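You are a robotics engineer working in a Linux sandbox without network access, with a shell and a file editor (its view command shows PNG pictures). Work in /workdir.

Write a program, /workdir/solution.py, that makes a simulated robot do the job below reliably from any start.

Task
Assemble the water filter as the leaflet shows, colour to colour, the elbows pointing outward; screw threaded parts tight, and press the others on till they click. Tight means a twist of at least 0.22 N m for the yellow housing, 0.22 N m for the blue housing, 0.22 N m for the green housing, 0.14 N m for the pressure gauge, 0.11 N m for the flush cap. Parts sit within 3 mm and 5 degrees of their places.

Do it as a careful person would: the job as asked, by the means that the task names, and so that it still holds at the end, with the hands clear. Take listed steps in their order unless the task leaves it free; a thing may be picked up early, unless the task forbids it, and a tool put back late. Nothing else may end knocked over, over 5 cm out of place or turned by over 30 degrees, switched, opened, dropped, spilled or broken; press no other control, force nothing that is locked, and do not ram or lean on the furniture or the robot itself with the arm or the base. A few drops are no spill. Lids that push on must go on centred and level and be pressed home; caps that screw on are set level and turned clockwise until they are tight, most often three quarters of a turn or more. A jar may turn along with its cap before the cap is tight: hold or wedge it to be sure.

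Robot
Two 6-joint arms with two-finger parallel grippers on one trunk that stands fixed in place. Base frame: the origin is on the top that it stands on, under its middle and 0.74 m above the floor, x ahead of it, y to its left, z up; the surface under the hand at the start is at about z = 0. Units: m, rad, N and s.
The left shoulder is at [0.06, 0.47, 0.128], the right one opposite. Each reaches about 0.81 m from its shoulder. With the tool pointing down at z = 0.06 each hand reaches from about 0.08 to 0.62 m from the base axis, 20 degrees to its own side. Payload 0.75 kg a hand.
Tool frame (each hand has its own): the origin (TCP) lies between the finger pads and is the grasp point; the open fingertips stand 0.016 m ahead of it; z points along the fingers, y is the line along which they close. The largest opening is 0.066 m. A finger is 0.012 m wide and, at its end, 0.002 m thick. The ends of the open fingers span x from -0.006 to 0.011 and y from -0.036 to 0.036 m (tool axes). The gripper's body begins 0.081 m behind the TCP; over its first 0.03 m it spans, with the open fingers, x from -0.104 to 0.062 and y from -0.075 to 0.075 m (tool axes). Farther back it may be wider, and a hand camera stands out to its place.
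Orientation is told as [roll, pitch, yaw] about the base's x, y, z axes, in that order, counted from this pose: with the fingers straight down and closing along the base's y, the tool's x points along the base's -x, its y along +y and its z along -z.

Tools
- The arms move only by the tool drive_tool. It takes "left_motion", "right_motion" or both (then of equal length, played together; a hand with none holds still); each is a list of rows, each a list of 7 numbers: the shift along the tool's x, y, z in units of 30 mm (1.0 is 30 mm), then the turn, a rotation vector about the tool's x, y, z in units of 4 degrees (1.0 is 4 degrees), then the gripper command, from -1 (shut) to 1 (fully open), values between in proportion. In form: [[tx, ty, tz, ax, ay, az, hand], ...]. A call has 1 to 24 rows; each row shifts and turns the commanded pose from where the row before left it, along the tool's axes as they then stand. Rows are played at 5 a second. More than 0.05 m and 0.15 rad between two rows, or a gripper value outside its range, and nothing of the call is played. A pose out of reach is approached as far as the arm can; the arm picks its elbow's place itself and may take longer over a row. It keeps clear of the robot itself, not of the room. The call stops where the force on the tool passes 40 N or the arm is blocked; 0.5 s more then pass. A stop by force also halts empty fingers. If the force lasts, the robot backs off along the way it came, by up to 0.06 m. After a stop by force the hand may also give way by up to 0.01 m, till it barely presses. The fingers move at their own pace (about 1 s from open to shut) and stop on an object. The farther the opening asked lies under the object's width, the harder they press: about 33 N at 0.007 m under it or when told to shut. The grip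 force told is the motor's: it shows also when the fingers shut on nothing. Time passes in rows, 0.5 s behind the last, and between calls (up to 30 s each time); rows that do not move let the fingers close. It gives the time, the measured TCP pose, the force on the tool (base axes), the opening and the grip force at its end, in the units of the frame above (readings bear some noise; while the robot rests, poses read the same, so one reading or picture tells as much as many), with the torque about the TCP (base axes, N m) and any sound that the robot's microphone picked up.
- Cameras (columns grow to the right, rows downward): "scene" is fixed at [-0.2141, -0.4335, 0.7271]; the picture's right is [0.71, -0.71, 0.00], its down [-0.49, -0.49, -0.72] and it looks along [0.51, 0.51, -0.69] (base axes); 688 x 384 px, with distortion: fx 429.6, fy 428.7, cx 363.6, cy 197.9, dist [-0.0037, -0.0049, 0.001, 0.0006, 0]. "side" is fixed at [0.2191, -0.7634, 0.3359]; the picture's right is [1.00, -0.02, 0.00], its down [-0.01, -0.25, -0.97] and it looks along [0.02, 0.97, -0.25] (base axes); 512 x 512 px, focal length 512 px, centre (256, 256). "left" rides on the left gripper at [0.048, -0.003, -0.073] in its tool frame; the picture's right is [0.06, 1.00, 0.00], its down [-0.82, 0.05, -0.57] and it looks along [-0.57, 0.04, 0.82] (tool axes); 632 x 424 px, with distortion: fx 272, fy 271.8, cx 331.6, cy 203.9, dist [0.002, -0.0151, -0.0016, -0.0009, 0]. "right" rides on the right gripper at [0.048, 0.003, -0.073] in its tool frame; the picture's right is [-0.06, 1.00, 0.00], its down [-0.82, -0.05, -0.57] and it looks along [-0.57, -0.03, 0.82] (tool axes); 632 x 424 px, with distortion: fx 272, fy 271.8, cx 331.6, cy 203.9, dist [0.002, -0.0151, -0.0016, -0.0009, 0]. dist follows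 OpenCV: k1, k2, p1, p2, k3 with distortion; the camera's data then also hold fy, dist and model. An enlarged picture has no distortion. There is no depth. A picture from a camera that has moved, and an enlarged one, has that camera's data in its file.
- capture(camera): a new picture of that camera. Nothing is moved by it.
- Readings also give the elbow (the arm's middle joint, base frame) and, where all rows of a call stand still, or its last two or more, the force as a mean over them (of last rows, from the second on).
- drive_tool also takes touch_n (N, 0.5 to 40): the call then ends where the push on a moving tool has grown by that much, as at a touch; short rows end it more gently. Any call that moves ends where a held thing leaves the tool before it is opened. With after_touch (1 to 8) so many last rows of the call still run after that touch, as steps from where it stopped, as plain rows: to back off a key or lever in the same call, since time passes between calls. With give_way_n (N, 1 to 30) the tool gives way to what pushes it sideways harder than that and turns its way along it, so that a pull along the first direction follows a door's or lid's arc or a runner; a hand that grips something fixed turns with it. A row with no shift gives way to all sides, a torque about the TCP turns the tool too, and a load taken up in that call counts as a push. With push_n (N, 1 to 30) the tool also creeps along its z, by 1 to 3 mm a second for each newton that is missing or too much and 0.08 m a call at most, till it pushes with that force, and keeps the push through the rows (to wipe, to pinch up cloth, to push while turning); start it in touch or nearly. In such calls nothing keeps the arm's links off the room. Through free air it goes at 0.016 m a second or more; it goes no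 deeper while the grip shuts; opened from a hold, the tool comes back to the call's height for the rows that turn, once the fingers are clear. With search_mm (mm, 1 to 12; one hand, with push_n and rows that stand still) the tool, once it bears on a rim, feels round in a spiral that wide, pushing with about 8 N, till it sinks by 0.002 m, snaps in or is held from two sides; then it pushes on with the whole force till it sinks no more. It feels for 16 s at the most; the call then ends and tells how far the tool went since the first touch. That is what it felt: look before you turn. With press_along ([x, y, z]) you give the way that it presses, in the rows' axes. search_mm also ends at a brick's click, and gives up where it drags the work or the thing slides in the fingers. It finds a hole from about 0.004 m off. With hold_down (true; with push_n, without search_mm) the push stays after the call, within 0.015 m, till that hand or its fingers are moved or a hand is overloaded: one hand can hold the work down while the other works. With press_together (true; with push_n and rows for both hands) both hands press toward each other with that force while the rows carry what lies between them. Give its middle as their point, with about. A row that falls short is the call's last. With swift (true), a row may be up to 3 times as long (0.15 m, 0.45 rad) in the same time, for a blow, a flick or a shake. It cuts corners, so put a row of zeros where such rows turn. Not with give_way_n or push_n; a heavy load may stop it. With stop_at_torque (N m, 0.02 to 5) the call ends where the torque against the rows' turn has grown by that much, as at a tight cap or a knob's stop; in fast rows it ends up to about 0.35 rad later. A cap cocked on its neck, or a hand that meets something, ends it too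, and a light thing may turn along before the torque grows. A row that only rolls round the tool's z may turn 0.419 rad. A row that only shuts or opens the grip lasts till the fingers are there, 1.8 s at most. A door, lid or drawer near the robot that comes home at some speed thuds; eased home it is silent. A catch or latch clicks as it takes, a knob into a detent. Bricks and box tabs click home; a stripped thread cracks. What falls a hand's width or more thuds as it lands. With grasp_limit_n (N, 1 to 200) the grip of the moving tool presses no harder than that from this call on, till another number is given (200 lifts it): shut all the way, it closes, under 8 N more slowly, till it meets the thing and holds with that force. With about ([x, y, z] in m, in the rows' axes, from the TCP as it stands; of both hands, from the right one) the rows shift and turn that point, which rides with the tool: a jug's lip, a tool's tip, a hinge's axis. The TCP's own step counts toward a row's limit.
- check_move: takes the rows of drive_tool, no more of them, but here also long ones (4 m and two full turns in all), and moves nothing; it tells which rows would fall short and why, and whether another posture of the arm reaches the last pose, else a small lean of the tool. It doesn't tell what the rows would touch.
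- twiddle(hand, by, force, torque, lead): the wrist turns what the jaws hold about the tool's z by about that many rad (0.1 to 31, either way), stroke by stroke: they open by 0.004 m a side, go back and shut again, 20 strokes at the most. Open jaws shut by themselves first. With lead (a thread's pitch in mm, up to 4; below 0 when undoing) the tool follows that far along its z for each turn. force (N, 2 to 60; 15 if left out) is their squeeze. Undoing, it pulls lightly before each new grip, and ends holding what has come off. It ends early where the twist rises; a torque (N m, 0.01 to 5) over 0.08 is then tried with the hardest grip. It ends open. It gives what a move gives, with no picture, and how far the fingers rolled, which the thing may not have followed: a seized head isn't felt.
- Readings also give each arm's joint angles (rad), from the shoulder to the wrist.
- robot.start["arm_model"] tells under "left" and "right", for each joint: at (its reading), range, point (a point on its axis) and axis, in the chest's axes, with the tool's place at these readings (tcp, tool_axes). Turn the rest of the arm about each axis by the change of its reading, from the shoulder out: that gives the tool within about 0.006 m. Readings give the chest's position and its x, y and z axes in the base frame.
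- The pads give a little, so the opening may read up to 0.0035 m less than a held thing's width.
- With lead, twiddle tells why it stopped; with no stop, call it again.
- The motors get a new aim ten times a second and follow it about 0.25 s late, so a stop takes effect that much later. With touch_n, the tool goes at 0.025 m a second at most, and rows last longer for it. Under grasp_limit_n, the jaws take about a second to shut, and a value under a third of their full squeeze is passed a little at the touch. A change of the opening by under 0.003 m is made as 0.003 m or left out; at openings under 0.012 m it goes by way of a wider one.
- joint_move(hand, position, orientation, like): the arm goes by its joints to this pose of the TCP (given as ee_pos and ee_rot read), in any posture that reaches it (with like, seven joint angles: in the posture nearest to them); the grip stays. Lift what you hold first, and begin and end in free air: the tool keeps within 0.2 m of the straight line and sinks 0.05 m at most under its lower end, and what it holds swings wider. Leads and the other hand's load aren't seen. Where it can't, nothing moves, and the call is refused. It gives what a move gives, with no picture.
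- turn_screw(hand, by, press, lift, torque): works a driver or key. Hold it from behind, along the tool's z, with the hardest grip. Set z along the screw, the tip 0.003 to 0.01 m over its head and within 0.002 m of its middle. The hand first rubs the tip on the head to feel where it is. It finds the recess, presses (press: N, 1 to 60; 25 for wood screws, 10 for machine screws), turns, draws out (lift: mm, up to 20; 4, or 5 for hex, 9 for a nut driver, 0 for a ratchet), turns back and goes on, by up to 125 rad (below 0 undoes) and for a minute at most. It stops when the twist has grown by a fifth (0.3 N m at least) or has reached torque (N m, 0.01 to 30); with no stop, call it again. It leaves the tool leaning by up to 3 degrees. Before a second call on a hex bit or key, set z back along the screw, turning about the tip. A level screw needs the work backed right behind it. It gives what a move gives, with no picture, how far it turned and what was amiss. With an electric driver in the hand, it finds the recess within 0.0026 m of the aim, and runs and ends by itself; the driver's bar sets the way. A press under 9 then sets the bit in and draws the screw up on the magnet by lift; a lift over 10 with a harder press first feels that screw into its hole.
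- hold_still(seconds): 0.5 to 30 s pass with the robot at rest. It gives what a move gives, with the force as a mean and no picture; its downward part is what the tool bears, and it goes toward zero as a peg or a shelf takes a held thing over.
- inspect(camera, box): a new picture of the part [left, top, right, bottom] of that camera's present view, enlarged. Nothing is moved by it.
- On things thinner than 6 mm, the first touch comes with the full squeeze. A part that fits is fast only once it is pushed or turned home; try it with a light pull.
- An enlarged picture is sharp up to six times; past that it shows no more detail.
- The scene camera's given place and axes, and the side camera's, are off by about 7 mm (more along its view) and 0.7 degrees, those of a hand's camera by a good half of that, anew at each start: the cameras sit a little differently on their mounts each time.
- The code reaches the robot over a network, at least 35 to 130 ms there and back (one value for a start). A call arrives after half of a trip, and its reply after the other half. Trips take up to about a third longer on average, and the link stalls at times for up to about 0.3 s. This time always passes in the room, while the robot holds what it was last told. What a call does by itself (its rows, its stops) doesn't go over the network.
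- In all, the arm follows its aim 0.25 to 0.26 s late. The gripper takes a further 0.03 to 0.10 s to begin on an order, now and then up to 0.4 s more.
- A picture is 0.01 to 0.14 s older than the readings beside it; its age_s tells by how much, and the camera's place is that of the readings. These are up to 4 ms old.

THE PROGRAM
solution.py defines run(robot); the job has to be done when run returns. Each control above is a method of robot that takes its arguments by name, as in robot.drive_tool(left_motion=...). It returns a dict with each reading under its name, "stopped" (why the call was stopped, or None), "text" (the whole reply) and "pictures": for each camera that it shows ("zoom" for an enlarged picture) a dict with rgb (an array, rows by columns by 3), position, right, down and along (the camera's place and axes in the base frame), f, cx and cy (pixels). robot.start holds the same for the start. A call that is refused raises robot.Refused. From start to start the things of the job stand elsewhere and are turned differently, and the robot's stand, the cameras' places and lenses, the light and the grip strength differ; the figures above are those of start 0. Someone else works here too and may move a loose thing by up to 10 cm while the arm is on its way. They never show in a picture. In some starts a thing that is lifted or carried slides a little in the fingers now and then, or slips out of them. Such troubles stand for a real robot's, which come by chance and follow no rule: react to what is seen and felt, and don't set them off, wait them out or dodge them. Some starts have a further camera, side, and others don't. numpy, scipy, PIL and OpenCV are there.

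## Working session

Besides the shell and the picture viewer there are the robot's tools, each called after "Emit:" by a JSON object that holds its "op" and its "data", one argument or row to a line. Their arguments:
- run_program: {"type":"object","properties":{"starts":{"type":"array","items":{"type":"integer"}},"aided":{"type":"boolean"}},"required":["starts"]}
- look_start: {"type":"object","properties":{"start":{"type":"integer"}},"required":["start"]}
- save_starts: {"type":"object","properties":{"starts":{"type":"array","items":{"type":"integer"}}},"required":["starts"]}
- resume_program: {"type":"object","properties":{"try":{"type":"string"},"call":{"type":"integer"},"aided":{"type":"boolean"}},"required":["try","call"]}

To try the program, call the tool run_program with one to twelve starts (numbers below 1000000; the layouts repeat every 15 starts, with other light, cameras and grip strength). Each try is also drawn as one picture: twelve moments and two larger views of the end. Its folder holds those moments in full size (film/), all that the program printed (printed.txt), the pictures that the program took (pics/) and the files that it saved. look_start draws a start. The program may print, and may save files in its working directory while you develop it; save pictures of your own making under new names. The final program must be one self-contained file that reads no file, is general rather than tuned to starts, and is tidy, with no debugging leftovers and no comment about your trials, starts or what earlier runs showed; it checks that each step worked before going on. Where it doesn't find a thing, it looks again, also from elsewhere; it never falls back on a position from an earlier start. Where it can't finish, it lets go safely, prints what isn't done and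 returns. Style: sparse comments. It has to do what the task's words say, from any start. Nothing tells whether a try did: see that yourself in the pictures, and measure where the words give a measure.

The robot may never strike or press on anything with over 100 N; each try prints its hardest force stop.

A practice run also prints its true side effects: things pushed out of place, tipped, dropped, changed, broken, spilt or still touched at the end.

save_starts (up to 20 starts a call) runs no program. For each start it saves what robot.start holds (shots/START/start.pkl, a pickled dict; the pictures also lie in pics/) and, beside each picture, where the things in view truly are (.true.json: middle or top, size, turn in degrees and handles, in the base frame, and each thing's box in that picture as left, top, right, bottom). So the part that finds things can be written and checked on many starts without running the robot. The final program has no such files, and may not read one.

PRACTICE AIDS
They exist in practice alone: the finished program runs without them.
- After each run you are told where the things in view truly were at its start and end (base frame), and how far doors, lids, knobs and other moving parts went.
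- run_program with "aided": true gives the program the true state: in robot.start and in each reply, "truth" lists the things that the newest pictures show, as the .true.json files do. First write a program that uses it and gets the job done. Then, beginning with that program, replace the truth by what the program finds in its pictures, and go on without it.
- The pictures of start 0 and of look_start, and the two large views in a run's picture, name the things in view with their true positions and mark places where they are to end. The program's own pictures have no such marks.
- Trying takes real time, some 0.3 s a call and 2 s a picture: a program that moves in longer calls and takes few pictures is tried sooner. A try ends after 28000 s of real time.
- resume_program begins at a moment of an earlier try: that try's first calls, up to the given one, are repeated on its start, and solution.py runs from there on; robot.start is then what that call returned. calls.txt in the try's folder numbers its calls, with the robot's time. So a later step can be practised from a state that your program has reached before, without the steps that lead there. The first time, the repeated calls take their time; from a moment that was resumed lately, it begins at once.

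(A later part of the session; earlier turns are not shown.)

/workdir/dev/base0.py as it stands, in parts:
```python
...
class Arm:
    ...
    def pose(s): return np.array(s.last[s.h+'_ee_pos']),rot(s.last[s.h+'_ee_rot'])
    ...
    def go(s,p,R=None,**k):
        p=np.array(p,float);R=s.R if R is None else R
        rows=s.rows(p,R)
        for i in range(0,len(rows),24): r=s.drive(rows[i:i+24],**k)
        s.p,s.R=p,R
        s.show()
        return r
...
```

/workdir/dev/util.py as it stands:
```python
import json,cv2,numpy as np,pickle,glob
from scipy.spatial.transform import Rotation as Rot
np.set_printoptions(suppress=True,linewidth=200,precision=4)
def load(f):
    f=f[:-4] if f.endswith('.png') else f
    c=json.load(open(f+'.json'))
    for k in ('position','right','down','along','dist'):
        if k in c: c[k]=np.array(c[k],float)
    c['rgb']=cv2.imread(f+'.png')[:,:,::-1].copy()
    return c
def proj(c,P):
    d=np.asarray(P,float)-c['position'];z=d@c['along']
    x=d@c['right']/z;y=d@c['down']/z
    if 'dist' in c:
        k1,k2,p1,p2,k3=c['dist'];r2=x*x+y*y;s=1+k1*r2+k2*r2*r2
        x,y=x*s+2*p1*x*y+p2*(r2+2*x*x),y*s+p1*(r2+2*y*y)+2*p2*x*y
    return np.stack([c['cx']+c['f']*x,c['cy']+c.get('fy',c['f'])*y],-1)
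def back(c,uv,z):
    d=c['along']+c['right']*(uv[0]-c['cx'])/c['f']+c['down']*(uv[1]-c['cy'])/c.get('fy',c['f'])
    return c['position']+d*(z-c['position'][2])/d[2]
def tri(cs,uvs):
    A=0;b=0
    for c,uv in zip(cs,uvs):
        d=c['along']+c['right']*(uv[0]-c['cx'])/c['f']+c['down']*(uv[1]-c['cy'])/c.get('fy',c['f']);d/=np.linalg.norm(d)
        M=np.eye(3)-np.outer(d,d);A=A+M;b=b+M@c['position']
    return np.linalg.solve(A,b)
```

```bash
cd /workdir; cat > dev/trk0.py <<'E'
import sys; sys.path.insert(0,'/workdir/dev')
from util import *
from scipy.optimize import least_squares
H=0.028
DISC={'yellow':(0,.092,.0345),'blue':(0,0,.0345),'green':(0,-.092,.0345),'orange':(-.072,.124,.014),'black':(-.072,.062,.014),'bar':(-.072,0,.014),'grey':(-.072,-.062,.014),'teal':(-.072,-.124,.014)}
def camRt(c): return np.stack([c['right'],c['down'],c['along']],1),np.array(c['position'])
def pix(c,X):
    x=X[...,0]/X[...,2];y=X[...,1]/X[...,2]
    if 'dist' in c:
        k1,k2,p1,p2,k3=c['dist'];r2=np.minimum(x*x+y*y,3);s=1+k1*r2+k2*r2*r2
        x,y=x*s+2*p1*x*y+p2*(r2+2*x*x),y*s+p1*(r2+2*y*y)+2*p2*x*y
    return np.stack([c['cx']+c['f']*x-.5,c['cy']+c.get('fy',c['f'])*y-.5],-1)
def samp(im,uv):
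    s=uv.shape[:-1];uv=uv.reshape(s[0],-1,2).astype(np.float32)
    return cv2.remap(im,uv[...,0],uv[...,1],cv2.INTER_LINEAR,borderValue=(np.nan,)*3).reshape(*s,-1)
def blobs(c):
    hsv=cv2.cvtColor(cv2.GaussianBlur(c['rgb'],(0,0),1),cv2.COLOR_RGB2HSV);h,s,v=[hsv[...,i].astype(int) for i in range(3)]
    M={'blue':(h>98)&(h<125)&(s>90)&(v>50),'green':(h>50)&(h<78)&(s>110)&(v>40),'teal':(h>=78)&(h<=95)&(s>110)&(v>40),'orange':(h<13)&(s>170)&(v>90),'yellow':(h>17)&(h<28)&(s>175)&(v>100)}
    out={}
    for k,m in M.items():
        m=cv2.morphologyEx(m.astype(np.uint8),cv2.MORPH_CLOSE,np.ones((9,9),np.uint8))
        cs,_=cv2.findContours(m,cv2.RETR_EXTERNAL,cv2.CHAIN_APPROX_NONE)
        out[k]=[]
        for q in cs:
            hl=cv2.convexHull(q);a=cv2.contourArea(hl)
            if a>60: mm=cv2.moments(hl);out[k].append((mm['m10']/a,mm['m01']/a))
    return out
def circ(g,n):
    a=np.arange(n)*2*np.pi/n;u=np.stack([np.cos(a),np.sin(a),0*a],1)
    return np.array([g[0],g[1],H])+g[2]*u,u
def find(c,R,t,reach,geo=DISC):
    im=c['rgb'].astype(np.float32);out=[]
    W=np.array([[x,y,H] for x in(-.045,-.038) for y in np.linspace(-.13,.13,27)])
    w=samp(im,pix(c,(W-t)@R)[:,None])[:,0];w=w[np.isfinite(w[:,0])]
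    if len(w)<5: return []
    w=w[w.sum(1)>=0.8*np.percentile(w.sum(1),80)];white=np.median(w,0)
    for k,g in geo.items():
        P,u=circ(g,64 if g[2]>.02 else 32)
        p=pix(c,(P-t)@R);T=pix(c,(P+1e-4*np.cross([0,0,1],u)-t)@R)-p;n=np.stack([T[:,1],-T[:,0]],1);n/=np.linalg.norm(n,axis=1)[:,None]
        n*=np.sign(((pix(c,(P+1e-4*u-t)@R)-p)*n).sum(1))[:,None]
        s=np.arange(-reach-3,reach+3.01,.5);pr=samp(im,p[:,None]+s[None,:,None]*n[:,None])/white
        ref={'yellow':(1,.75,.2),'blue':(.2,.42,.85),'green':(.17,.58,.3),'orange':(1.05,.48,.17),'black':(.12,.12,.13),'bar':(.85,.83,.83),'grey':(.45,.46,.49),'teal':(.12,.62,.63)}[k]
        d=1-np.array(ref);f=(pr-ref)@d/(d@d)
        gr=f[:,8:-4]-f[:,4:-8];a=pr[:,:-12];b=pr[:,12:]
        ok=(np.linalg.norm(a-ref,axis=2)<(.3 if k!='bar' else .12))&(b.min(2)>.68)&(np.ptp(b,axis=2)<.2)&(b.max(2)<1.3)
        sc=np.where(ok,gr,-1);sc=np.nan_to_num(sc,nan=-1);j=sc.argmax(1);i=np.arange(len(j))
        for ii,jj in zip(i,j):
            if sc[ii,jj]<.35: continue
            ff=f[ii,jj:jj+13];dd=np.maximum(np.diff(ff),0)**2
            off=(dd*(s[jj:jj+12]+.25)).sum()/dd.sum()
            out.append((k,u[ii],p[ii]+off*n[ii],n[ii],pr[ii,jj]))
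    return out
def resid(c,R,t,E,geo=DISC):
    P=np.array([[geo[e[0]][0]+geo[e[0]][2]*e[1][0],geo[e[0]][1]+geo[e[0]][2]*e[1][1],H] for e in E])
    return ((pix(c,(P-t)@R)-np.array([e[2] for e in E]))*np.array([e[3] for e in E])).sum(1)
def upd(R,t,x): return Rot.from_rotvec(x[:3]).as_matrix()@R,t+x[3:]
def track(c,M):
    R,t=camRt(c);R=Rot.from_matrix(R).as_matrix();Rm=Rot.from_rotvec([0,0,M[2]]).as_matrix();R=Rm.T@R;t=Rm.T@(t-[M[0],M[1],0])
    B=blobs(c);pr={k:pix(c,(np.array([*DISC[k][:2],H])-t)@R) for k in B}
    best=(0,None)
    for k in B:
        for b in B[k]:
            sh=np.array(b)-pr[k]
            if np.linalg.norm(sh)>60: continue
            m=[(kk,min(B[kk],key=lambda q:np.linalg.norm(q-pr[kk]-sh))) for kk in B if B[kk]]
            m=[(kk,q) for kk,q in m if np.linalg.norm(q-pr[kk]-sh)<22]
            if len(m)>best[0]: best=(len(m),m)
    if best[0]<2: return None
    P=np.array([[*DISC[k][:2],H] for k,_ in best[1]]);U=np.array([q for _,q in best[1]])
    def f(x):
        R2,t2=upd(R,t,x);return np.r_[(pix(c,(P-t2)@R2)-U).ravel()/3,x[:3]/.05,x[3:]/.01]
    R,t=upd(R,t,least_squares(f,np.zeros(6),loss='soft_l1').x)
    for reach in (10,7,4,2,2):
        E=find(c,R,t,reach)
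        if len(E)<30: return None
        R,t=upd(R,t,least_squares(lambda x:np.r_[resid(c,*upd(R,t,x),E),x[:3]/.2,x[3:]/.05],np.zeros(6),loss='cauchy',f_scale=reach/5).x)
    return R,t,E
E
cat > dev/cal1.py <<'E'
from trk0 import *
res={}
for st,M in((1,(.32,.02,0)),(3,(.32,.035,0)),(8,(.32,.02,0))):
    L=pickle.load(open(f'/workdir/runs/005_start{st}/cal.pkl','rb'))['log'];o=[]
    for i,l in enumerate(L):
        r=track(l['pic'],M)
        if r is None: o.append('-');continue
        e=resid(l['pic'],*r);o.append(f'{len(e)}/{np.median(abs(e)):.2f}');res[st,i]=r
    print(st,' '.join(o))
pickle.dump(res,open('/workdir/dev/trk.pkl','wb'))
E
cd dev; time python3 cal1.py
```

```text
1 226/0.28 306/0.24 308/0.20 334/0.27 264/0.18 215/0.27 299/0.21 300/0.30 267/0.32 305/0.26 243/0.22 222/0.34 273/0.18 190/0.25 150/0.13 221/0.24 234/0.21 221/0.26 188/0.23 218/0.29 278/0.25 259/0.19 274/0.21 231/0.21 272/0.21 281/0.27 226/0.26 229/0.27 185/0.33 250/0.21 266/0.18 219/0.16 266/0.23 245/0.19 158/0.34 249/0.29 226/0.24 198/0.42 203/0.28 277/0.26 303/0.27 287/0.21 305/0.31 245/0.27 217/0.30 229/0.19 291/0.22 179/0.16 268/0.26 271/0.21 248/0.36 300/0.24
3 235/0.30 320/0.26 291/0.20 312/0.28 246/0.20 257/0.26 270/0.22 291/0.34 282/0.29 299/0.30 242/0.28 232/0.34 275/0.22 197/0.29 - 236/0.23 249/0.27 219/0.30 223/0.30 217/0.36 304/0.29 237/0.19 288/0.25 223/0.20 294/0.25 277/0.28 213/0.31 215/0.26 185/0.32 231/0.27 262/0.22 203/0.19 231/0.20 241/0.26 122/0.17 238/0.33 221/0.33 194/0.29 186/0.25 274/0.30 304/0.31 289/0.26 295/0.31 238/0.28 197/0.31 213/0.25 293/0.28 162/0.18 237/0.28 267/0.24 226/0.41 294/0.26
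8 224/0.32 287/0.34 291/0.25 333/0.28 252/0.28 210/0.31 281/0.24 302/0.36 237/0.40 290/0.33 219/0.23 220/0.39 258/0.27 185/0.27 144/0.15 211/0.27 229/0.24 174/0.30 175/0.22 209/0.32 269/0.31 244/0.20 252/0.29 205/0.21 245/0.26 277/0.33 241/0.27 219/0.23 185/0.30 242/0.14 262/0.16 203/0.12 235/0.17 248/0.17 151/0.37 242/0.22 236/0.20 189/0.32 214/0.30 276/0.24 307/0.22 289/0.19 292/0.23 237/0.24 212/0.26 223/0.20 300/0.21 178/0.15 242/0.28 268/0.14 247/0.28 302/0.19
real	0m20.556s
user	0m19.674s
sys	0m0.816s
```

```bash
cd /workdir/dev; cat > cal2.py <<'E'
from trk0 import *
res=pickle.load(open('trk.pkl','rb'))
Ls={st:pickle.load(open(f'/workdir/runs/005_start{st}/cal.pkl','rb')) for st in (1,3,8)}
keys=list(DISC)
for st in Ls:
    g=np.array([DISC[k] for k in keys]);items=[(Ls[st]['log'][i]['pic'],list(r)) for (s,i),r in res.items() if s==st][::2]
    for it in range(4):
        A=0;b=0;rs=[]
        for c,r in items:
            R,t,E=r
            f=lambda x,dg:resid(c,*upd(R,t,x),E,dict(zip(keys,g+dg.reshape(-1,3))))
            x=least_squares(lambda x:f(x,np.zeros(24)),np.zeros(6),loss='cauchy',f_scale=.3).x
            r[0],r[1]=R,t=upd(R,t,x)
            e=f(np.zeros(6),np.zeros(24));w=1/np.sqrt(1+(e/.3)**2);rs+=list(e)
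            Jx=np.stack([(f(d,np.zeros(24))-e)/1e-6 for d in np.eye(6)*1e-6],1)*w[:,None]
            Jg=np.stack([(f(np.zeros(6),d)-e)/1e-6 for d in np.eye(24)*1e-6],1)*w[:,None]
            Jg=Jg-Jx@np.linalg.lstsq(Jx,Jg,rcond=None)[0]
            A=A+Jg.T@Jg;b=b+Jg.T@(e*w)
        P=np.eye(24)*1e2
        for j in (0,1,6,7): P[j,j]=1e14
        g=g-np.linalg.solve(A+P,b).reshape(-1,3)
    print(st,np.median(np.abs(rs)));print((g*1000).round(2).T)
E
python3 cal2.py
```

```text
1 0.06150590046065704
[[  -0.      0.01    0.    -71.92  -71.95  -71.97  -71.97  -72.  ]
 [  92.      0.07  -92.    124.06   61.94    0.1   -62.   -123.98]
 [  34.02   33.9    33.89   13.93   13.82   14.13   13.94   13.92]]
3 0.05974816865546008
[[  -0.     -0.      0.    -71.97  -71.97  -71.94  -71.94  -71.94]
 [  92.      0.06  -92.    124.03   61.89    0.06  -62.03 -123.98]
 [  33.97   33.83   33.82   13.88   13.76   14.13   13.92   13.87]]
8 0.07731648579107457
[[  -0.     -0.01    0.    -71.98  -71.97  -71.99  -71.96  -71.95]
 [  92.      0.02  -92.    124.04   61.89    0.06  -62.02 -123.95]
 [  34.05   33.9    33.88   13.94   13.81   14.16   13.94   13.92]]
```

```bash
cd /workdir/dev; sed -i 's/\.0345/.0339/g; s/,\.014)/,.0139)/g' trk0.py; python3 cal1.py >/dev/null; cat > cal3.py <<'E'
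from trk0 import *
res=pickle.load(open('trk.pkl','rb'))
R0=np.diag([-1.,1.,-1.])
def rot(rpy): return Rot.from_euler('xyz',rpy).as_matrix()@R0
J=[0,1,3,4,5,6]
def fk(m,q):
    R=np.eye(3);t=np.array([0,0,.128]);ax=[];pt=[]
    for j,a in zip(J,q):
        u=np.array(m['axis'][j]);u=u/np.linalg.norm(u);p=np.array(m['point'][j]);ax.append(R@u);pt.append(R@p+t)
        Q=Rot.from_rotvec(u*(a-m['at'][j])).as_matrix();t=t+R@(p-Q@p);R=R@Q
    return R@Rot.from_matrix(np.array(m['tool_axes']).T).as_matrix(),R@m['tcp']+t,np.array(ax),np.array(pt)
data={}
for st in (1,3,8):
    D=pickle.load(open(f'/workdir/runs/005_start{st}/cal.pkl','rb'))
    for h in('left','right'):
        m=D['start']['arm_model'][h];rows=[]
        for i,l in enumerate(D['log']):
            if l['h']!=h or (st,i) not in res or len(res[st,i][2])<170: continue
            q=np.array(l['r'][h+'_joint angles'])[J];R,p,ax,pt=fk(m,q)
            Rr=rot(l['r'][h+'_ee_rot']);pr=np.array(l['r'][h+'_ee_pos']);Rc,pc=camRt(l['pic']);Rc=Rot.from_matrix(Rc).as_matrix()
            rows.append(dict(q=q,R=R,p=p,ax=ax,pt=pt,Rr=Rr,pr=pr,Rc=Rc,pc=pc,Rv=res[st,i][0],pv=res[st,i][1],F=l['r'][h+'_ft_force'],T=l['r'][h+'_torque'],cp=l['cp'],cR=l['cR']))
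        data[st,h]=(m,rows)
if __name__=='__main__':
  for (st,h),(m,rows) in data.items():
    print(st,h,'fk-read',np.abs([r['p']-r['pr'] for r in rows]).max(0)*1000,'cam in tool',np.mean([r['Rr'].T@(r['pc']-r['pr']) for r in rows],0),np.std([r['Rr'].T@(r['pc']-r['pr']) for r in rows],0)*1000)
  def grav(r):
    ax,pt=r['ax'],r['pt'];cm=[(pt[1]+pt[2])/2,(pt[2]+pt[4])/2,r['p']+r['R']@[-0.01,0,-0.11]];ms=[.8,.9,.9];first=[1,2,5]
    return np.array([sum(m*9.81*np.cross(c-pt[j],[0,0,-1])@ax[j] for c,m,f in zip(cm,ms,first) if j<=f) for j in range(6)])
  for st in (1,3,8):
    for mode in (0,1,2):
        def f(x,ret=False):
            out=[];Rm=Rot.from_rotvec([0,0,x[2]]).as_matrix();pm=np.array([x[0],x[1],x[3]]);pri=[]
            for k,h in enumerate(('left','right')):
                m,rows=data[st,h];y=x[5+k*24:5+k*24+24];pri+=[y[:6]/.05,y[6:9]/.01,y[9:12]/.005,y[12:18]/.02,y[18:]/.02]
                for r in rows:
                    g=r.setdefault('g',None)
                    if g is None: g=r['g']=grav(r)
                    dq=y[:6]+(y[12:18]*g if mode else 0)+(y[18:]*np.tanh(g/.02) if mode>1 else 0)
                    R,p,_,_=fk(m,r['q']+dq)
                    dR=R@r['R'].T;Rc=dR@r['Rc']@Rot.from_rotvec(y[6:9]).as_matrix();pc=p+dR@(r['pc']-r['pr'])+R@y[9:12]
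                    Rv=Rm@r['Rv'];pv=pm+Rm@r['pv']*(1+x[4]*0)
                    e=np.r_[(pv-pc)*1000,np.degrees(Rot.from_matrix(Rv@Rc.T).as_rotvec())];out.append(e)
            out=np.array(out)
            if ret: return out
            return np.r_[(out*[1,1,1,3,3,3]).ravel(),np.concatenate(pri),x[4],x[3]/.005]
        x=least_squares(f,np.r_[.32,.02,0,0,0,np.zeros(48)],x_scale='jac',max_nfev=8).x
        e=f(x,1);print(st,mode,'rms',e.std(0).round(2),'man',x[:5])
        if mode!=1:
          for k in (0,1):
            y=x[5+k*24:5+k*24+24];print('   dq',np.degrees(y[:6]).round(2),'mount',np.degrees(y[6:9]).round(2),(y[9:12]*1000).round(1),'flex',np.degrees(y[12:18]).round(2),'play',np.degrees(y[18:]).round(2))
E
time python3 cal3.py
```

```text
1 left fk-read [0.8903 0.5567 0.7608] cam in tool [ 0.0478 -0.004  -0.0722] [0.1582 0.1838 0.1595]
1 right fk-read [0.5474 0.372  0.5633] cam in tool [ 0.0469  0.0031 -0.0722] [0.1543 0.1796 0.2146]
3 left fk-read [0.5505 0.4124 1.0148] cam in tool [ 0.0478 -0.0039 -0.0723] [0.1277 0.1113 0.1553]
3 right fk-read [0.6476 0.3282 0.6678] cam in tool [ 0.0469  0.0032 -0.0722] [0.139  0.1528 0.1361]
8 left fk-read [0.4447 0.4332 0.9361] cam in tool [ 0.0477 -0.004  -0.0723] [0.1673 0.1089 0.1487]
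8 right fk-read [0.6396 0.5218 0.7592] cam in tool [ 0.0474  0.0032 -0.0718] [0.1333 0.1459 0.1539]
1 0 rms [0.45 0.29 0.34 0.05 0.07 0.03] man [0.3135 0.0403 0.0057 0.0078 0.    ]
   dq [-0.44 -0.12  0.14  0.56  0.09  0.58] mount [ 0.11 -0.09 -0.13] [1.  2.6 4.7] flex [-0. -0. -0. -0. -0. -0.] play [-0.  0.  0. -0. -0. -0.]
   dq [ 0.38  0.05  0.17 -0.5  -1.47 -1.  ] mount [ 0.04 -0.33 -0.23] [ 0.7 -4.  -0.3] flex [0. 0. 0. 0. 0. 0.] play [0. 0. 0. 0. 0. 0.]
1 1 rms [0.44 0.28 0.32 0.05 0.07 0.03] man [ 0.3135  0.0398  0.0048  0.008  -0.    ]
1 2 rms [0.44 0.28 0.32 0.05 0.07 0.02] man [0.3135 0.0398 0.0048 0.008  0.    ]
   dq [-0.41  0.03 -0.24  0.56  0.1   0.56] mount [ 0.11 -0.09 -0.13] [0.9 2.5 4.5] flex [ 0.   -0.01  0.08 -0.11 -0.04 -0.01] play [ 0.    0.   -0.04  0.01  0.01 -0.01]
   dq [ 0.36 -0.15  0.05 -0.5  -1.46 -0.97] mount [ 0.05 -0.34 -0.23] [ 0.7 -4.  -0.2] flex [-0.    0.02  0.04  0.02  0.02 -0.  ] play [ 0.   -0.02  0.01 -0.01  0.    0.01]
3 0 rms [0.62 0.41 0.67 0.07 0.11 0.04] man [ 0.3095  0.0411  0.0106  0.0087 -0.    ]
   dq [-2.33 -0.55  0.33  4.78  2.05  0.67] mount [ 0.24 -0.26 -0.21] [ 2.3 -1.  -2.9] flex [-0. -0. -0.  0.  0. -0.] play [ 0. -0.  0. -0.  0.  0.]
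   dq [-0.02 -0.06 -0.02  1.29 -0.21  3.68] mount [-0.06 -0.12  0.08] [-3.2  0.7 -4.1] flex [0. 0. 0. 0. 0. 0.] play [0. 0. 0. 0. 0. 0.]
3 1 rms [0.6  0.38 0.5  0.08 0.11 0.04] man [ 0.3083  0.0414  0.011   0.009  -0.    ]
3 2 rms [0.6  0.37 0.49 0.08 0.1  0.04] man [0.3082 0.0414 0.011  0.0091 0.    ]
   dq [-2.23 -0.8   1.94  4.8   1.9   0.79] mount [ 0.22 -0.23 -0.19] [ 2.5 -1.1 -2.8] flex [-0.    0.03 -0.43  0.25  0.33  0.01] play [-0.   -0.13  0.31 -0.05  0.12 -0.01]
   dq [ 0.12 -0.28  1.54  1.27 -0.2   3.78] mount [-0.04 -0.14  0.07] [-3.2  0.9 -3.9] flex [ 0.    0.02 -0.42  0.11  0.21  0.04] play [ 0.   -0.04  0.25  0.01 -0.03  0.08]
8 0 rms [0.53 0.45 0.62 0.09 0.1  0.07] man [ 0.3144  0.0393 -0.0011  0.0063 -0.    ]
   dq [ 0.66  0.6  -0.42 -1.73 -0.23  1.22] mount [-0.38  0.16  0.07] [ 1.  -1.3 -4.9] flex [-0.  0.  0.  0. -0.  0.] play [-0. -0.  0. -0. -0.  0.]
   dq [ 0.51  0.16  0.28 -1.8  -1.04  0.81] mount [ 0.41 -0.26 -0.15] [-0.6  0.9 -8. ] flex [0. 0. 0. 0. 0. 0.] play [0. 0. 0. 0. 0. 0.]
8 1 rms [0.51 0.44 0.53 0.09 0.1  0.07] man [ 0.3152  0.0386 -0.0022  0.006   0.    ]
8 2 rms [0.5  0.43 0.53 0.09 0.1  0.07] man [ 0.3152  0.0386 -0.0021  0.0058 -0.    ]
   dq [ 0.61  0.87 -1.62 -1.72 -0.27  1.13] mount [-0.38  0.14  0.07] [ 0.8 -1.3 -5. ] flex [ 0.   -0.03  0.32 -0.22 -0.2  -0.04] play [-0.    0.14 -0.26  0.03  0.02 -0.04]
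   dq [ 0.39  0.14 -0.37 -1.8  -1.01  0.77] mount [ 0.38 -0.25 -0.14] [-0.6  0.7 -7.8] flex [-0.   -0.    0.19  0.02 -0.08 -0.05] play [-0.    0.02 -0.06  0.01 -0.05 -0.08]
real	0m24.815s
user	0m27.983s
sys	0m0.121s
```

```bash
cd /workdir; cat > dev/kin0.py <<'E'
import cv2
JN=[0,1,3,4,5,6]
def rodr(v): return cv2.Rodrigues(np.asarray(v,float))[0]
def logr(R): return Rot.from_matrix(R).as_rotvec()
class Chain:
    def __init__(s,m,chest):
        s.ax=np.array(m['axis'])[JN];s.ax/=np.linalg.norm(s.ax,axis=1)[:,None];s.pt=np.array(m['point'])[JN]+chest;s.at=np.array(m['at'])[JN]
        s.tcp=np.array(m['tcp'])+chest;s.R=Rot.from_matrix(np.array(m['tool_axes']).T).as_matrix()
    def fk(s,q):
        R=np.eye(3);t=np.zeros(3);ax=[];pt=[]
        for u,p,a in zip(s.ax,s.pt,q-s.at):
            ax.append(R@u);pt.append(R@p+t);Q=rodr(u*a);t=t+R@(p-Q@p);R=R@Q
        p=R@s.tcp+t;ax=np.array(ax)
        return p,R@s.R,np.r_[np.cross(ax,p-np.array(pt)).T,ax.T]
    def ik(s,p,R,q):
        q=np.array(q,float)
        for i in range(30):
            a,A,J=s.fk(q);e=np.r_[p-a,logr(R@A.T)]
            if np.abs(e).max()<1e-6: break
            d=np.linalg.solve(J.T@J+1e-6*np.eye(6),J.T@e);q+=d*min(1,.4/np.abs(d).max())
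        return q
E
cat dev/base0.py dev/kin0.py > solution.py; cat >> solution.py <<'E'
def run(robot):
    out=open('log.txt','w');Arm.show=lambda *a:None
    a=Arm(robot,'left');ch=Chain(robot.start['arm_model']['left'],np.array([0,0,.128]))
    log=[]
    for P in ([0.3,0.2,0.2],[0.3,0.03,0.12]):
        a.go(P,rot([0,0,0]))
        qr=lambda:ch.ik(*a.pose(),np.array(a.last['left_joint angles'])[JN])
        qc=ch.ik(a.p,a.R,qr())
        for j in range(6):
            st=[.002,.002,.004,.004,.004,.004][j]
            seq=[st]*10+[-st]*14+[st]*4
            e=[];q0=qr();c0=qc.copy()
            for d in seq:
                qc[j]+=d;a.go(*ch.fk(qc)[:2]);q=qr()
                tau=ch.fk(q)[2].T@np.r_[a.last['left_ft_force'],a.last['left_torque']]
                e.append((qc-q,q-q0,tau))
            log.append((P,j,e))
            print(P,j,'q',' '.join('%.1f'%(x[1][j]*1000) for x in e),file=out)
            print('   err',' '.join('%.0f'%(x[0][j]*1000) for x in e),file=out)
            print('   tau',' '.join('%.2f'%(x[2][j]) for x in e),file=out)
            print('   others',(e[-1][1]*1000).round(1),file=out)
    out.close()
E
```

```text
(no output)
```

Emit:
{"op": "run_program", "data": {
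  "starts": [1]
}}

```text
start 1: the program ran to its end; ended at 260 s after 338 calls; force stops 0; side effects: none; picture: runs/006_start1/film.png
truly, at the start (base frame, m): seal ring middle [0.421, 0.106, 0.029], turned -91.0 degrees; seal ring middle [0.42, 0.018, 0.029], turned -91.0 degrees; seal ring middle [0.418, -0.07, 0.029], turned -91.0 degrees; yellow cartridge middle [0.438, 0.328, 0.05], turned -97.0 degrees; yellow housing middle [0.426, -0.273, 0.063], turned -107.0 degrees; vent cap middle [0.155, -0.08, 0.009], turned -75.0 degrees; blue cartridge middle [0.344, 0.391, 0.05], turned -95.0 degrees; blue housing middle [0.437, -0.164, 0.063], turned -84.0 degrees; vent cap middle [0.148, -0.19, 0.009], turned -118.0 degrees; green cartridge middle [0.448, 0.265, 0.05], turned -92.0 degrees; green housing middle [0.318, -0.204, 0.063], turned -99.0 degrees; vent cap middle [0.189, -0.236, 0.009], turned -116.0 degrees; orange elbow middle [0.354, 0.271, 0.019], turned 154.0 degrees; teal elbow middle [0.318, 0.33, 0.019], turned -18.0 degrees; tap grip middle [0.153, 0.207, 0.015], turned -31.0 degrees; pressure gauge middle [0.202, 0.346, 0.016], turned -88.0 degrees
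truly, at the end (base frame, m): seal ring middle [0.421, 0.106, 0.029], turned -91.0 degrees; seal ring middle [0.42, 0.018, 0.029], turned -91.0 degrees; seal ring middle [0.418, -0.07, 0.029], turned -91.0 degrees; yellow cartridge middle [0.438, 0.328, 0.05], turned -97.0 degrees; yellow housing middle [0.426, -0.273, 0.063], turned -107.0 degrees; vent cap middle [0.155, -0.08, 0.009], turned -75.0 degrees; blue cartridge middle [0.344, 0.391, 0.05], turned -95.0 degrees; blue housing middle [0.437, -0.164, 0.063], turned -84.0 degrees; vent cap middle [0.148, -0.19, 0.009], turned -118.0 degrees; green cartridge middle [0.448, 0.265, 0.05], turned -92.0 degrees; green housing middle [0.318, -0.204, 0.063], turned -99.0 degrees; vent cap middle [0.189, -0.236, 0.009], turned -116.0 degrees; orange elbow middle [0.354, 0.271, 0.019], turned 154.0 degrees; teal elbow middle [0.318, 0.33, 0.019], turned -18.0 degrees; tap grip middle [0.153, 0.207, 0.015], turned -31.0 degrees; pressure gauge middle [0.202, 0.346, 0.016], turned -88.0 degrees
```

```bash
cd /workdir; cat runs/006_start1/log.txt
```

```text
[0.3, 0.2, 0.2] 0 q 0.1 2.8 6.5 6.5 8.6 12.0 14.5 14.9 17.1 21.2 21.2 21.2 20.4 17.8 16.3 14.7 12.9 10.7 9.0 6.3 6.3 4.3 1.6 -0.2 -0.2 -0.2 0.2 -0.2
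   err 4 3 1 3 3 2 1 3 3 1 -1 -3 -4 -4 -4 -5 -5 -5 -5 -4 -6 -6 -6 -6 -4 -2 -0 2
   tau -0.12 -0.05 -0.25 0.02 -0.33 -0.02 -0.17 -0.30 -0.03 -0.26 -0.03 0.01 -0.14 0.35 0.09 0.02 0.35 0.00 0.30 0.24 0.18 0.19 0.11 0.20 -0.17 0.43 -0.42 -0.19
   others [-0.2  5.   4.  -0.7 -8.3  6.9]
[0.3, 0.2, 0.2] 1 q 0.0 0.7 3.9 5.0 5.0 8.1 8.2 11.4 11.4 14.5 17.1 16.4 16.4 17.3 16.7 16.7 17.2 16.6 16.4 16.4 17.1 17.1 12.9 12.0 12.0 12.2 12.4 13.5
   err 4 5 4 5 7 6 8 7 9 7 3 1 -1 -3 -5 -7 -9 -11 -12 -14 -17 -19 -17 -18 -16 -14 -12 -12
   tau -0.63 -1.23 -0.74 -1.00 -1.00 -0.99 -1.22 -1.13 -1.17 -0.89 -0.31 -0.05 -0.56 -0.04 0.07 0.26 0.02 0.36 0.65 0.46 0.74 0.60 0.82 0.59 0.32 0.42 0.14 0.22
   others [ 2.3 13.5  0.6 -0.6  0.   2.4]
[0.3, 0.2, 0.2] 2 q 1.1 6.2 7.6 16.4 17.9 21.7 26.1 28.4 37.6 38.2 38.4 38.3 36.5 36.3 28.5 29.3 23.8 17.7 15.2 9.6 0.5 -1.0 -0.1 -8.1 -8.1 -7.9 -8.4 -2.3
   err 7 6 8 4 6 6 6 8 2 6 2 -2 -4 -8 -4 -9 -8 -6 -7 -6 -0 -3 -8 -4 0 4 8 6
   tau -1.66 -2.58 -1.73 -2.72 -2.18 -2.46 -2.26 -2.02 -1.55 -2.20 -0.02 1.36 -0.53 1.41 1.82 0.83 1.13 1.59 0.89 1.69 1.96 0.78 1.54 1.44 0.16 -0.98 -1.03 -2.23
   others [ 2.  -0.6 -2.3 -0.9 -0.6  0.1]
[0.3, 0.2, 0.2] 3 q 4.2 4.2 7.8 14.2 17.8 20.6 22.7 24.9 30.5 34.1 37.0 37.0 36.9 27.0 27.0 17.9 16.4 16.4 10.0 10.0 0.2 -0.6 -9.8 -9.8 -9.8 -8.4 -8.4 -8.4
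   err 4 8 8 6 6 7 9 11 9 10 3 -1 -5 1 -3 2 -1 -5 -2 -6 -0 -4 2 -2 2 4 8 12
   tau -0.32 -0.02 -0.16 -0.05 -0.10 -0.01 -0.04 -0.02 -0.16 -0.30 -0.05 0.11 0.26 0.18 0.12 0.20 -0.01 -0.10 0.06 0.18 0.17 0.21 0.07 -0.01 0.18 0.11 -0.16 -0.06
   others [-1.  -0.6  2.4 -8.4  0.1  3.9]
[0.3, 0.2, 0.2] 4 q 0.1 11.4 11.2 11.8 21.8 21.8 21.8 33.9 33.8 33.8 33.8 33.8 35.6 32.5 19.6 19.7 19.6 11.4 11.4 11.4 4.7 4.7 -3.6 -11.7 -11.7 -13.4 -1.4 -0.8
   err 3 -5 -1 3 -3 1 5 -3 1 5 1 -3 -9 -10 -1 -5 -9 -5 -9 -13 -10 -14 -10 -6 -2 4 -4 -1
   tau -1.31 -0.48 -0.57 -1.34 -0.12 -0.79 -0.78 -0.04 -0.59 -1.02 -0.82 -0.12 -0.13 0.41 -0.92 -0.44 0.01 -0.34 -0.24 0.31 -0.30 0.49 -0.23 -0.86 -1.15 -1.15 0.26 -0.70
   others [-0.3 -0.1  0.  12.7 -0.8 -8.6]
[0.3, 0.2, 0.2] 5 q 7.2 7.2 7.2 15.3 15.3 24.7 24.7 30.4 39.5 39.3 39.3 39.3 34.1 24.1 24.3 19.4 20.2 20.2 10.9 5.8 5.8 2.1 -3.4 -3.4 -3.4 -3.4 -5.4 -1.3
   err -1 3 7 3 7 1 5 4 -1 3 -1 -5 -4 2 -2 -1 -6 -10 -5 -4 -8 -8 -6 -10 -6 -2 4 3
   tau 0.01 -0.00 -0.02 -0.02 -0.03 0.05 0.02 -0.02 0.01 0.01 0.03 -0.01 0.03 0.01 0.01 0.04 0.04 0.01 0.01 -0.00 0.01 0.05 0.02 0.02 -0.00 -0.00 0.01 -0.04
   others [ 0.4 -0.3  1.4 -2.7  1.9 -1.3]
[0.3, 0.03, 0.12] 0 q -0.5 0.9 3.6 4.4 7.1 9.7 10.1 12.3 15.4 17.5 17.5 17.5 17.5 15.3 12.9 10.6 8.3 6.5 5.7 2.7 -0.1 -0.9 -3.3 -5.7 -5.7 -5.7 -5.7 -5.1
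   err 1 2 1 2 2 1 3 2 1 1 -1 -3 -5 -5 -4 -4 -4 -4 -5 -4 -3 -4 -4 -4 -2 0 2 4
   tau 0.09 0.03 -0.38 -0.49 -0.50 0.07 0.03 -0.57 -0.13 -0.24 -0.30 0.24 -0.46 -0.50 -0.02 -0.34 0.15 0.31 -0.18 -0.21 0.33 0.07 -0.20 0.39 -0.09 -0.27 0.36 0.11
   others [-5.1  5.6 -9.  -0.8  0.8  1. ]
[0.3, 0.03, 0.12] 1 q 0.0 0.9 5.9 8.8 9.6 7.8 9.2 11.6 11.6 11.7 11.7 11.7 11.7 12.6 12.2 12.1 11.6 11.9 11.9 11.9 11.6 12.6 12.1 12.1 12.1 12.1 12.7 12.7
   err -1 -0 -3 -4 -3 1 1 1 3 5 3 1 -1 -4 -6 -8 -9 -11 -13 -15 -17 -20 -22 -24 -22 -20 -18 -16
   tau -1.06 -1.07 0.65 0.63 -0.84 -1.20 -0.68 -0.94 -0.86 -1.81 -1.43 -0.91 -0.45 0.81 0.42 1.49 1.47 0.34 1.04 0.97 1.86 -1.12 -0.50 0.04 -0.26 -0.59 -0.45 0.17
   others [ 4.6 12.7 -5.3 -2.5  1.5  3. ]
[0.3, 0.03, 0.12] 2 q 2.0 2.0 3.2 11.8 15.4 18.0 20.4 25.6 30.3 34.4 34.4 28.6 28.8 28.6 25.0 21.4 16.3 13.9 3.9 5.5 2.1 -9.8 -8.5 -10.9 -10.9 -12.5 -12.5 -5.2
   err 8 12 15 11 11 12 14 13 12 12 8 10 6 2 1 1 2 0 6 1 0 8 3 1 5 11 15 12
   tau 0.99 -2.33 -2.41 -2.15 -1.26 -1.33 -1.87 -1.90 -2.31 -2.29 1.34 2.71 -0.81 1.67 1.76 2.02 1.92 2.22 2.61 -0.65 2.09 2.62 -0.74 1.97 0.11 -1.43 -0.04 -2.63
   others [-0.8 -0.5 -5.2  2.9  0.5 -1.2]
[0.3, 0.03, 0.12] 3 q 0.0 4.9 5.9 14.0 14.0 18.9 26.2 26.2 33.8 33.8 33.8 33.8 28.6 27.8 22.0 22.0 13.9 13.9 7.5 2.1 -0.1 -8.3 -8.3 -13.2 -14.1 -9.1 -9.1 -9.1
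   err 9 8 11 7 11 10 7 11 7 11 7 3 4 1 3 -1 3 -1 1 3 1 5 1 2 7 6 10 14
   tau -0.03 -0.16 -0.17 -0.19 -0.14 -0.02 -0.01 -0.07 -0.08 -0.07 -0.03 -0.04 -0.12 0.13 0.06 0.07 0.04 0.01 0.09 -0.08 0.01 0.14 -0.02 0.10 -0.21 0.04 0.04 -0.11
   others [ 0.8  0.4 -1.  -9.1  4.7  1.9]
[0.3, 0.03, 0.12] 4 q 0.0 -1.1 0.5 3.3 5.2 14.6 17.6 20.5 19.8 22.3 28.3 28.3 28.3 26.3 26.3 18.4 18.4 12.7 4.7 1.9 -6.1 -5.7 -8.1 -11.8 -15.1 -6.1 -6.1 -3.8
   err -5 -0 2 3 5 -0 1 2 7 8 -2 -6 -10 -12 -16 -12 -16 -14 -10 -11 -7 -12 -13 -14 -6 -11 -7 -6
   tau -1.48 -1.62 -0.89 -0.76 -1.39 -0.27 -0.32 -1.46 -1.66 -1.63 0.18 0.42 0.55 -0.04 1.22 0.85 1.40 0.42 -0.70 -0.16 -0.90 0.06 1.58 0.59 -0.57 1.03 -0.03 0.34
   others [-0.5 -0.2  4.4  9.  -3.8  1.4]
[0.3, 0.03, 0.12] 5 q -0.1 -0.1 7.9 7.9 14.8 14.8 23.7 23.7 29.7 29.7 29.7 29.7 24.7 24.7 20.8 15.8 15.8 8.8 3.9 -0.1 -0.1 -5.1 -10.0 -15.0 -15.0 -15.0 -5.6 -5.6
   err 0 4 0 4 1 5 0 4 2 6 2 -2 -1 -5 -5 -4 -8 -5 -4 -4 -8 -7 -6 -5 -1 3 -2 2
   tau -0.04 0.00 -0.02 0.01 -0.01 -0.02 -0.02 -0.01 -0.02 0.03 0.01 -0.00 0.01 -0.02 0.06 0.05 0.03 -0.02 0.05 -0.00 0.04 -0.00 0.01 0.05 -0.01 -0.01 0.01 -0.03
   others [ 0.3 -0.7  1.3 -1.  -1.  -5.6]
```

```bash
cd /workdir/dev; cat > cal4.py <<'E'
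from trk0 import *
exec(open('base0.py').read());exec(open('kin0.py').read())
for st in (1,3,8):
    D=pickle.load(open(f'/workdir/runs/005_start{st}/cal.pkl','rb'))
    for h in('left','right'):
        ch=Chain(D['start']['arm_model'][h],np.array([0,0,.128]));E=[];Dn=[];G=[];prev=None
        for l in D['log']:
            if l['h']!=h: continue
            q=ch.ik(np.array(l['r'][h+'_ee_pos']),rot(l['r'][h+'_ee_rot']),np.array(l['r'][h+'_joint angles'])[JN]);qc=ch.ik(l['cp'],l['cR'],q)
            if prev is not None:
                qb=ch.ik(l['cp']+.06*(prev[0]-l['cp']),l['cR']@rodr(.06*logr(l['cR'].T@prev[1])),qc)
                E.append(qc-q);Dn.append(qc-qb);G.append(np.linalg.norm((l['cp']-.15*l['cR'][:,2]-ch.pt[1])[:2]))
            prev=(l['cp'],l['cR'])
        E=np.array(E)*1000;Dn=np.array(Dn);G=np.array(G);s=''
        for j in range(6):
            k=abs(Dn[:,j])>(.015 if j==1 else .006);d=np.sign(Dn[k,j]);g=(G[k]-.45)/.1
            A=np.c_[d*0+1,d] if j!=1 else np.c_[d*0+1,d,g,d*g]
            x=np.linalg.lstsq(A,E[k,j],rcond=None)[0];s+=f' | {x.round(1)} {np.std(A@x-E[k,j]):.1f}'
        print(st,h[0],s)
E
python3 cal4.py
```

```text
1 l  | [-1.   2.2] 1.5 | [-14.7  12.9  -5.7   1.8] 2.0 | [2.7 6.9] 5.0 | [7.5 2.3] 2.3 | [-4.7  3.6] 3.0 | [-2.5  2.3] 3.6
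1 r  | [-4.5  1.8] 1.6 | [-12.   12.9  -5.1   0.6] 2.8 | [-8.2  6.6] 4.4 | [15.2  2.5] 3.3 | [2.3 3.8] 4.2 | [-4.9  2.3] 3.8
3 l  | [-3.4  2.3] 3.3 | [-21.5  16.3  -9.5   5.7] 4.0 | [2.5 6.9] 8.5 | [12.5  2.3] 4.5 | [-5.   0.9] 5.5 | [-5.2  2.8] 6.3
3 r  | [-4.   0.6] 3.1 | [-12.8  13.4  -5.9   3.4] 6.1 | [-5.7  6.5] 9.2 | [16.1  4.2] 3.0 | [0.7 3.2] 6.7 | [-5.2  4.2] 4.0
8 l  | [-2.5  2.2] 3.2 | [-16.5  11.   -9.2  -1. ] 4.1 | [4.1 4. ] 9.2 | [10.5  2.5] 4.3 | [-3.5  1.3] 6.5 | [-5.4  1.7] 5.2
8 r  | [ 2.7 -1.9] 1.9 | [ 0.4 15.  -7.   1.1] 3.6 | [-10.    5.4] 5.7 | [-0.7 -1.7] 4.3 | [3.9 2.7] 4.2 | [1.2 0.4] 6.0
```

```bash
mkdir -p /workdir/src; cd /workdir/src; cat > 10_base.py <<'E'
"""Assembles the water filter: seal rings, cartridges, housings, vent caps, gauge and flush cap, tap grip and elbows."""
import cv2
import numpy as np
from scipy.spatial.transform import Rotation

X, Y, Z = np.eye(3)
DOWN = np.diag([-1.0, 1.0, -1.0])
SIDES = {'left': 1, 'right': -1}
MAX_OPEN = 0.066
TIP = 0.016


class Trouble(Exception):
    """A step that did not work."""


def norm(v):
    return float(np.linalg.norm(v))


def unit(v):
    return v / np.maximum(np.linalg.norm(v, axis=-1, keepdims=True), 1e-12)


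def turn(vector):
    return cv2.Rodrigues(np.asarray(vector, float))[0]


def unturn(matrix):
    return Rotation.from_matrix(matrix).as_rotvec()


def wrap(angle, period=2 * np.pi):
    return (angle + period / 2) % period - period / 2


def heading(angle):
    angle = np.asarray(angle, float)
    return np.stack([np.cos(angle), np.sin(angle), 0 * angle], -1)


def bearing(v):
    return float(np.arctan2(v[1], v[0]))


def skew(v):
    return np.array([[0, -v[2], v[1]], [v[2], 0, -v[0]], [-v[1], v[0], 0]])


class Pose:
    """A rigid frame: position p, axes in the columns of R."""

    def __init__(self, p=(0, 0, 0), R=np.eye(3)):
        self.p, self.R = np.array(p, float), np.array(R, float)

    def __matmul__(self, other):
        return Pose(self(other.p), self.R @ other.R)

    def __call__(self, points):
        return np.asarray(points, float) @ self.R.T + self.p

    @property
    def inv(self):
        return Pose(-self.R.T @ self.p, self.R.T)

    def moved(self, shift):
        return Pose(self.p + shift, self.R)

    def nudged(self, twist):
        return Pose(self.p + twist[:3], turn(twist[3:]) @ self.R)

    def minus(self, other):
        return np.r_[self.p - other.p, unturn(self.R @ other.R.T)]

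    def spun(self, centre, vector):
        spin = turn(vector)
        return Pose(centre + spin @ (self.p - centre), spin @ self.R)


def tool_axes(yaw, lean=0.0):
    """Fingers down, the camera's far side toward yaw; lean swings the fingertips that way."""
    return turn(Z * yaw) @ turn(-Y * lean) @ DOWN
E
cat > 20_arm.py <<'E'


class Chain:
    """Kinematics of one arm."""
    USED = [0, 1, 3, 4, 5, 6]

    def __init__(self, model, chest):
        self.axes = unit(np.array(model['axis'])[self.USED])
        self.points = np.array(model['point'])[self.USED] + chest
        self.home = np.array(model['at'])[self.USED]
        self.range = np.array(model['range'])[self.USED]
        self.tool = Pose(np.array(model['tcp']) + chest, Rotation.from_matrix(np.array(model['tool_axes']).T).as_matrix())
        self.shoulder = self.points[1]

    def links(self, q):
        R, t, axes, points = np.eye(3), np.zeros(3), [], []
        for axis, point, angle in zip(self.axes, self.points, q - self.home):
            axes.append(R @ axis)
            points.append(R @ point + t)
            R = R @ turn(axis * angle)
            t = points[-1] - R @ point
        return Pose(t, R) @ self.tool, np.array(axes), np.array(points)

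    def pose(self, q):
        return self.links(q)[0]

    def jacobian(self, q, point=None):
        tool, axes, points = self.links(q)
        return np.r_[np.cross(axes, (tool.p if point is None else point) - points).T, axes.T]

    def solve(self, goal, q):
        q = np.array(q, float)
        for _ in range(40):
            tool, axes, points = self.links(q)
            error = goal.minus(tool)
            if np.abs(error).max() < 2e-6:
                return q
            J = np.r_[np.cross(axes, tool.p - points).T, axes.T]
            step = np.linalg.solve(J.T @ J + 1e-6 * np.eye(6), J.T @ error)
            q += step * min(1, 0.4 / np.abs(step).max())
            q[2] = max(q[2], 0.02)
        return q


class Arm:
    """Drives one hand to true poses, allowing for joint offsets, sag and friction."""
    FRICTION = np.array([2.2, 13, 6.5, 2.5, 3, 2.5]) * 1e-3
    STIFFNESS = np.array([43, 265, 227, 10, 37, 10.0])

    def __init__(self, robot, side):
        self.robot, self.side, self.sign = robot, side, SIDES[side]
        self.chain = Chain(robot.start['arm_model'][side], np.array(robot.start['chest position']))
        self.offsets = np.zeros(6)
        self.mount = None
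        self.fix = np.zeros(6)
        self.width = MAX_OPEN
        self.read(robot.start)
        self.aim = self.q + self.sag(self.q)

    def read(self, reply):
        self.reply = reply
        angles = np.array(reply[self.side + '_joint angles'])[Chain.USED]
        self.told = Pose(reply[self.side + '_ee_pos'], Rotation.from_euler('xyz', reply[self.side + '_ee_rot']).as_matrix() @ DOWN)
        J = self.chain.jacobian(angles) * np.array([8, 8, 8, 3, 3, 3])[:, None]
        error = self.told.minus(self.chain.pose(angles)) * [8, 8, 8, 3, 3, 3]
        self.q = angles + np.linalg.solve(J.T @ J + np.eye(6), J.T @ error)
        self.opening = reply[self.side + '_opening']

    @property
    def tool(self):
        return self.chain.pose(self.q + self.offsets).nudged(self.fix)

    @property
    def force(self):
        return np.array(self.reply.get(self.side + '_mean force', self.reply[self.side + '_ft_force']))

    def sag(self, q):
        wrist = self.chain.links(q)[2][5]
        return np.array([0, -0.06 * norm((wrist - self.chain.shoulder)[:2]), 0, 0, 0, 0])

    def joints_for(self, goal, near=None):
        near = self.q if near is None else near
        return self.chain.solve(goal.nudged(-self.fix), near + self.offsets) - self.offsets

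    def row(self, shift=(0, 0, 0), spin=(0, 0, 0)):
        grip = np.clip(2 * self.width / MAX_OPEN - 1, -1, 1)
        return [float(v) for v in (*np.divide(shift, 0.03), *np.degrees(spin) / 4, grip)]

    def drive(self, rows, **options):
        before = self.q
        self.read(self.robot.drive_tool(**{self.side + '_motion': rows}, **options))
        moved = self.q - before
        lead = np.clip(self.aim - self.q - self.sag(self.q), -2 * self.FRICTION, 2 * self.FRICTION)
        sliding = np.clip(np.abs(moved) / 0.02, 0, 0.7)
        self.lead = lead + sliding * (np.sign(moved) * self.FRICTION - lead)
        return self.reply

    def rows_through(self, aims):
        rows, last = [], self.chain.pose(self.aim)
        for aim in aims:
            pose = self.chain.pose(aim)
            step = last.inv @ pose
            rows.append(self.row(step.p, unturn(step.R)))
            last = pose
        return rows

    def follow(self, way, **options):
        """Runs the joints through the given places, each led by its friction and sag."""
        aims, last, lead = [], self.q, self.aim - self.q - self.sag(self.q)
        for q in way:
            step = q - last
            lead = np.where(np.abs(step) > 3e-4, np.sign(step) * self.FRICTION, lead)
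            aims.append(q + self.sag(q) + lead)
            last = q
        for i in range(0, len(aims), 24):
            rows = self.rows_through(aims[i:i + 24])
            self.aim = aims[i:i + 24][-1]
            self.drive(rows, **options)
            if self.reply['stopped']:
                self.aim = self.q + self.sag(self.q)
                return False
        self.aim = self.q + self.sag(self.q) + self.lead
        return True

    def line(self, goal, pace=0.025, start=None, q=None):
        start, q = start or self.tool, self.q if q is None else q
        gap = goal.minus(start)
        count = int(np.ceil(max(1, norm(gap[:3]) / pace, norm(gap[3:]) / 0.11)))
        way = []
        for part in np.linspace(0, 1, count + 1)[1:]:
            q = self.joints_for(start.nudged(gap * part), q)
            way.append(q)
        return way

    def move(self, goal, pace=0.025, **options):
        return self.follow(self.line(goal, pace), **options)

    def settle(self, goal, point=(0, 0, 0), across=0.0007, along=0.002, tries=8):
        """Steps until a point of the tool is where the goal pose has it."""
        for _ in range(tries):
            tool = self.tool
            error = np.r_[goal(point) - tool(point), unturn(goal.R @ tool.R.T)]
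            if norm(error[:2]) < across and abs(error[2]) < along and norm(error[3:]) < 0.025:
                return True
            weights = np.array([1 / across, 1 / across, 1 / along, 50, 50, 50])
            J = self.chain.jacobian(self.q + self.offsets, tool(point)) * weights[:, None]
            free = np.ones(6, bool)
            for _ in range(3):
                step = np.zeros(6)
                A = J[:, free]
                step[free] = np.linalg.solve(A.T @ A + 3e3 * np.eye(free.sum()), A.T @ (error * weights))
                free = np.abs(step) > np.array([0.6, 1.5, 1.2, 2.5, 2.5, 4]) * 1e-3
            self.follow([self.q + step * free])
        return False

    def jaws(self, width, limit=200, wait=2):
        self.width = width
        self.read(self.robot.drive_tool(**{self.side + '_motion': [self.row()] * wait}, grasp_limit_n=limit))
        return self.opening
E
cd /workdir; cat > dev/mk.sh <<'E'
#!/bin/bash
# usage: mk.sh testfile  -> solution.py = src parts + testfile
cd /workdir; cat src/[1-8]*.py "$@" > solution.py; python3 -m py_compile solution.py && echo built $(wc -l < solution.py)
E
chmod +x dev/mk.sh
cat > dev/t1.py <<'E'
def run(robot):
    out=open('log.txt','w');rng=np.random.default_rng(0)
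    for side in SIDES:
        a=Arm(robot,side);n=[0];d=a.drive
        def drive(*x,**k): n[0]+=1;return d(*x,**k)
        a.drive=drive
        a.move(Pose([.3,.35*a.sign,.27],DOWN));a.move(Pose([.28,.1*a.sign,.2],DOWN))
        for i in range(12):
            p=np.array([rng.uniform(.24,.33),a.sign*rng.uniform(.02,.05),rng.uniform(.1,.16)]);lean=rng.choice([0,.3,.6])
            g=Pose(p,tool_axes(-a.sign*rng.uniform(0,1.2),lean));pt=[0,0,rng.choice([0.01,.03])]
            a.move(g);e0=g.minus(a.tool)[:3]*1000;n[0]=0
            ok=a.settle(g,pt,tries=12);e=(g(pt)-a.tool(pt))*1000;k=n[0]
            es=[]
            for j in range(4):
                g=g.moved(-Z*.003);a.move(g);es.append(((g(pt)-a.tool(pt))*1000).round(1))
            print(side[0],lean,'first',e0.round(1),'tries',k,e.round(1),'down',*es,file=out)
        a.move(Pose([.28,.1*a.sign,.2],DOWN));a.move(Pose([.3,.35*a.sign,.27],DOWN))
        r=robot.joint_move(hand=side,position=[.3,.3*a.sign,.25],orientation=[0,0,0]);print(r['text'][:900] if side=='left' else '',file=out)
    out.close()
E
dev/mk.sh dev/t1.py
```

```text
built 260
```

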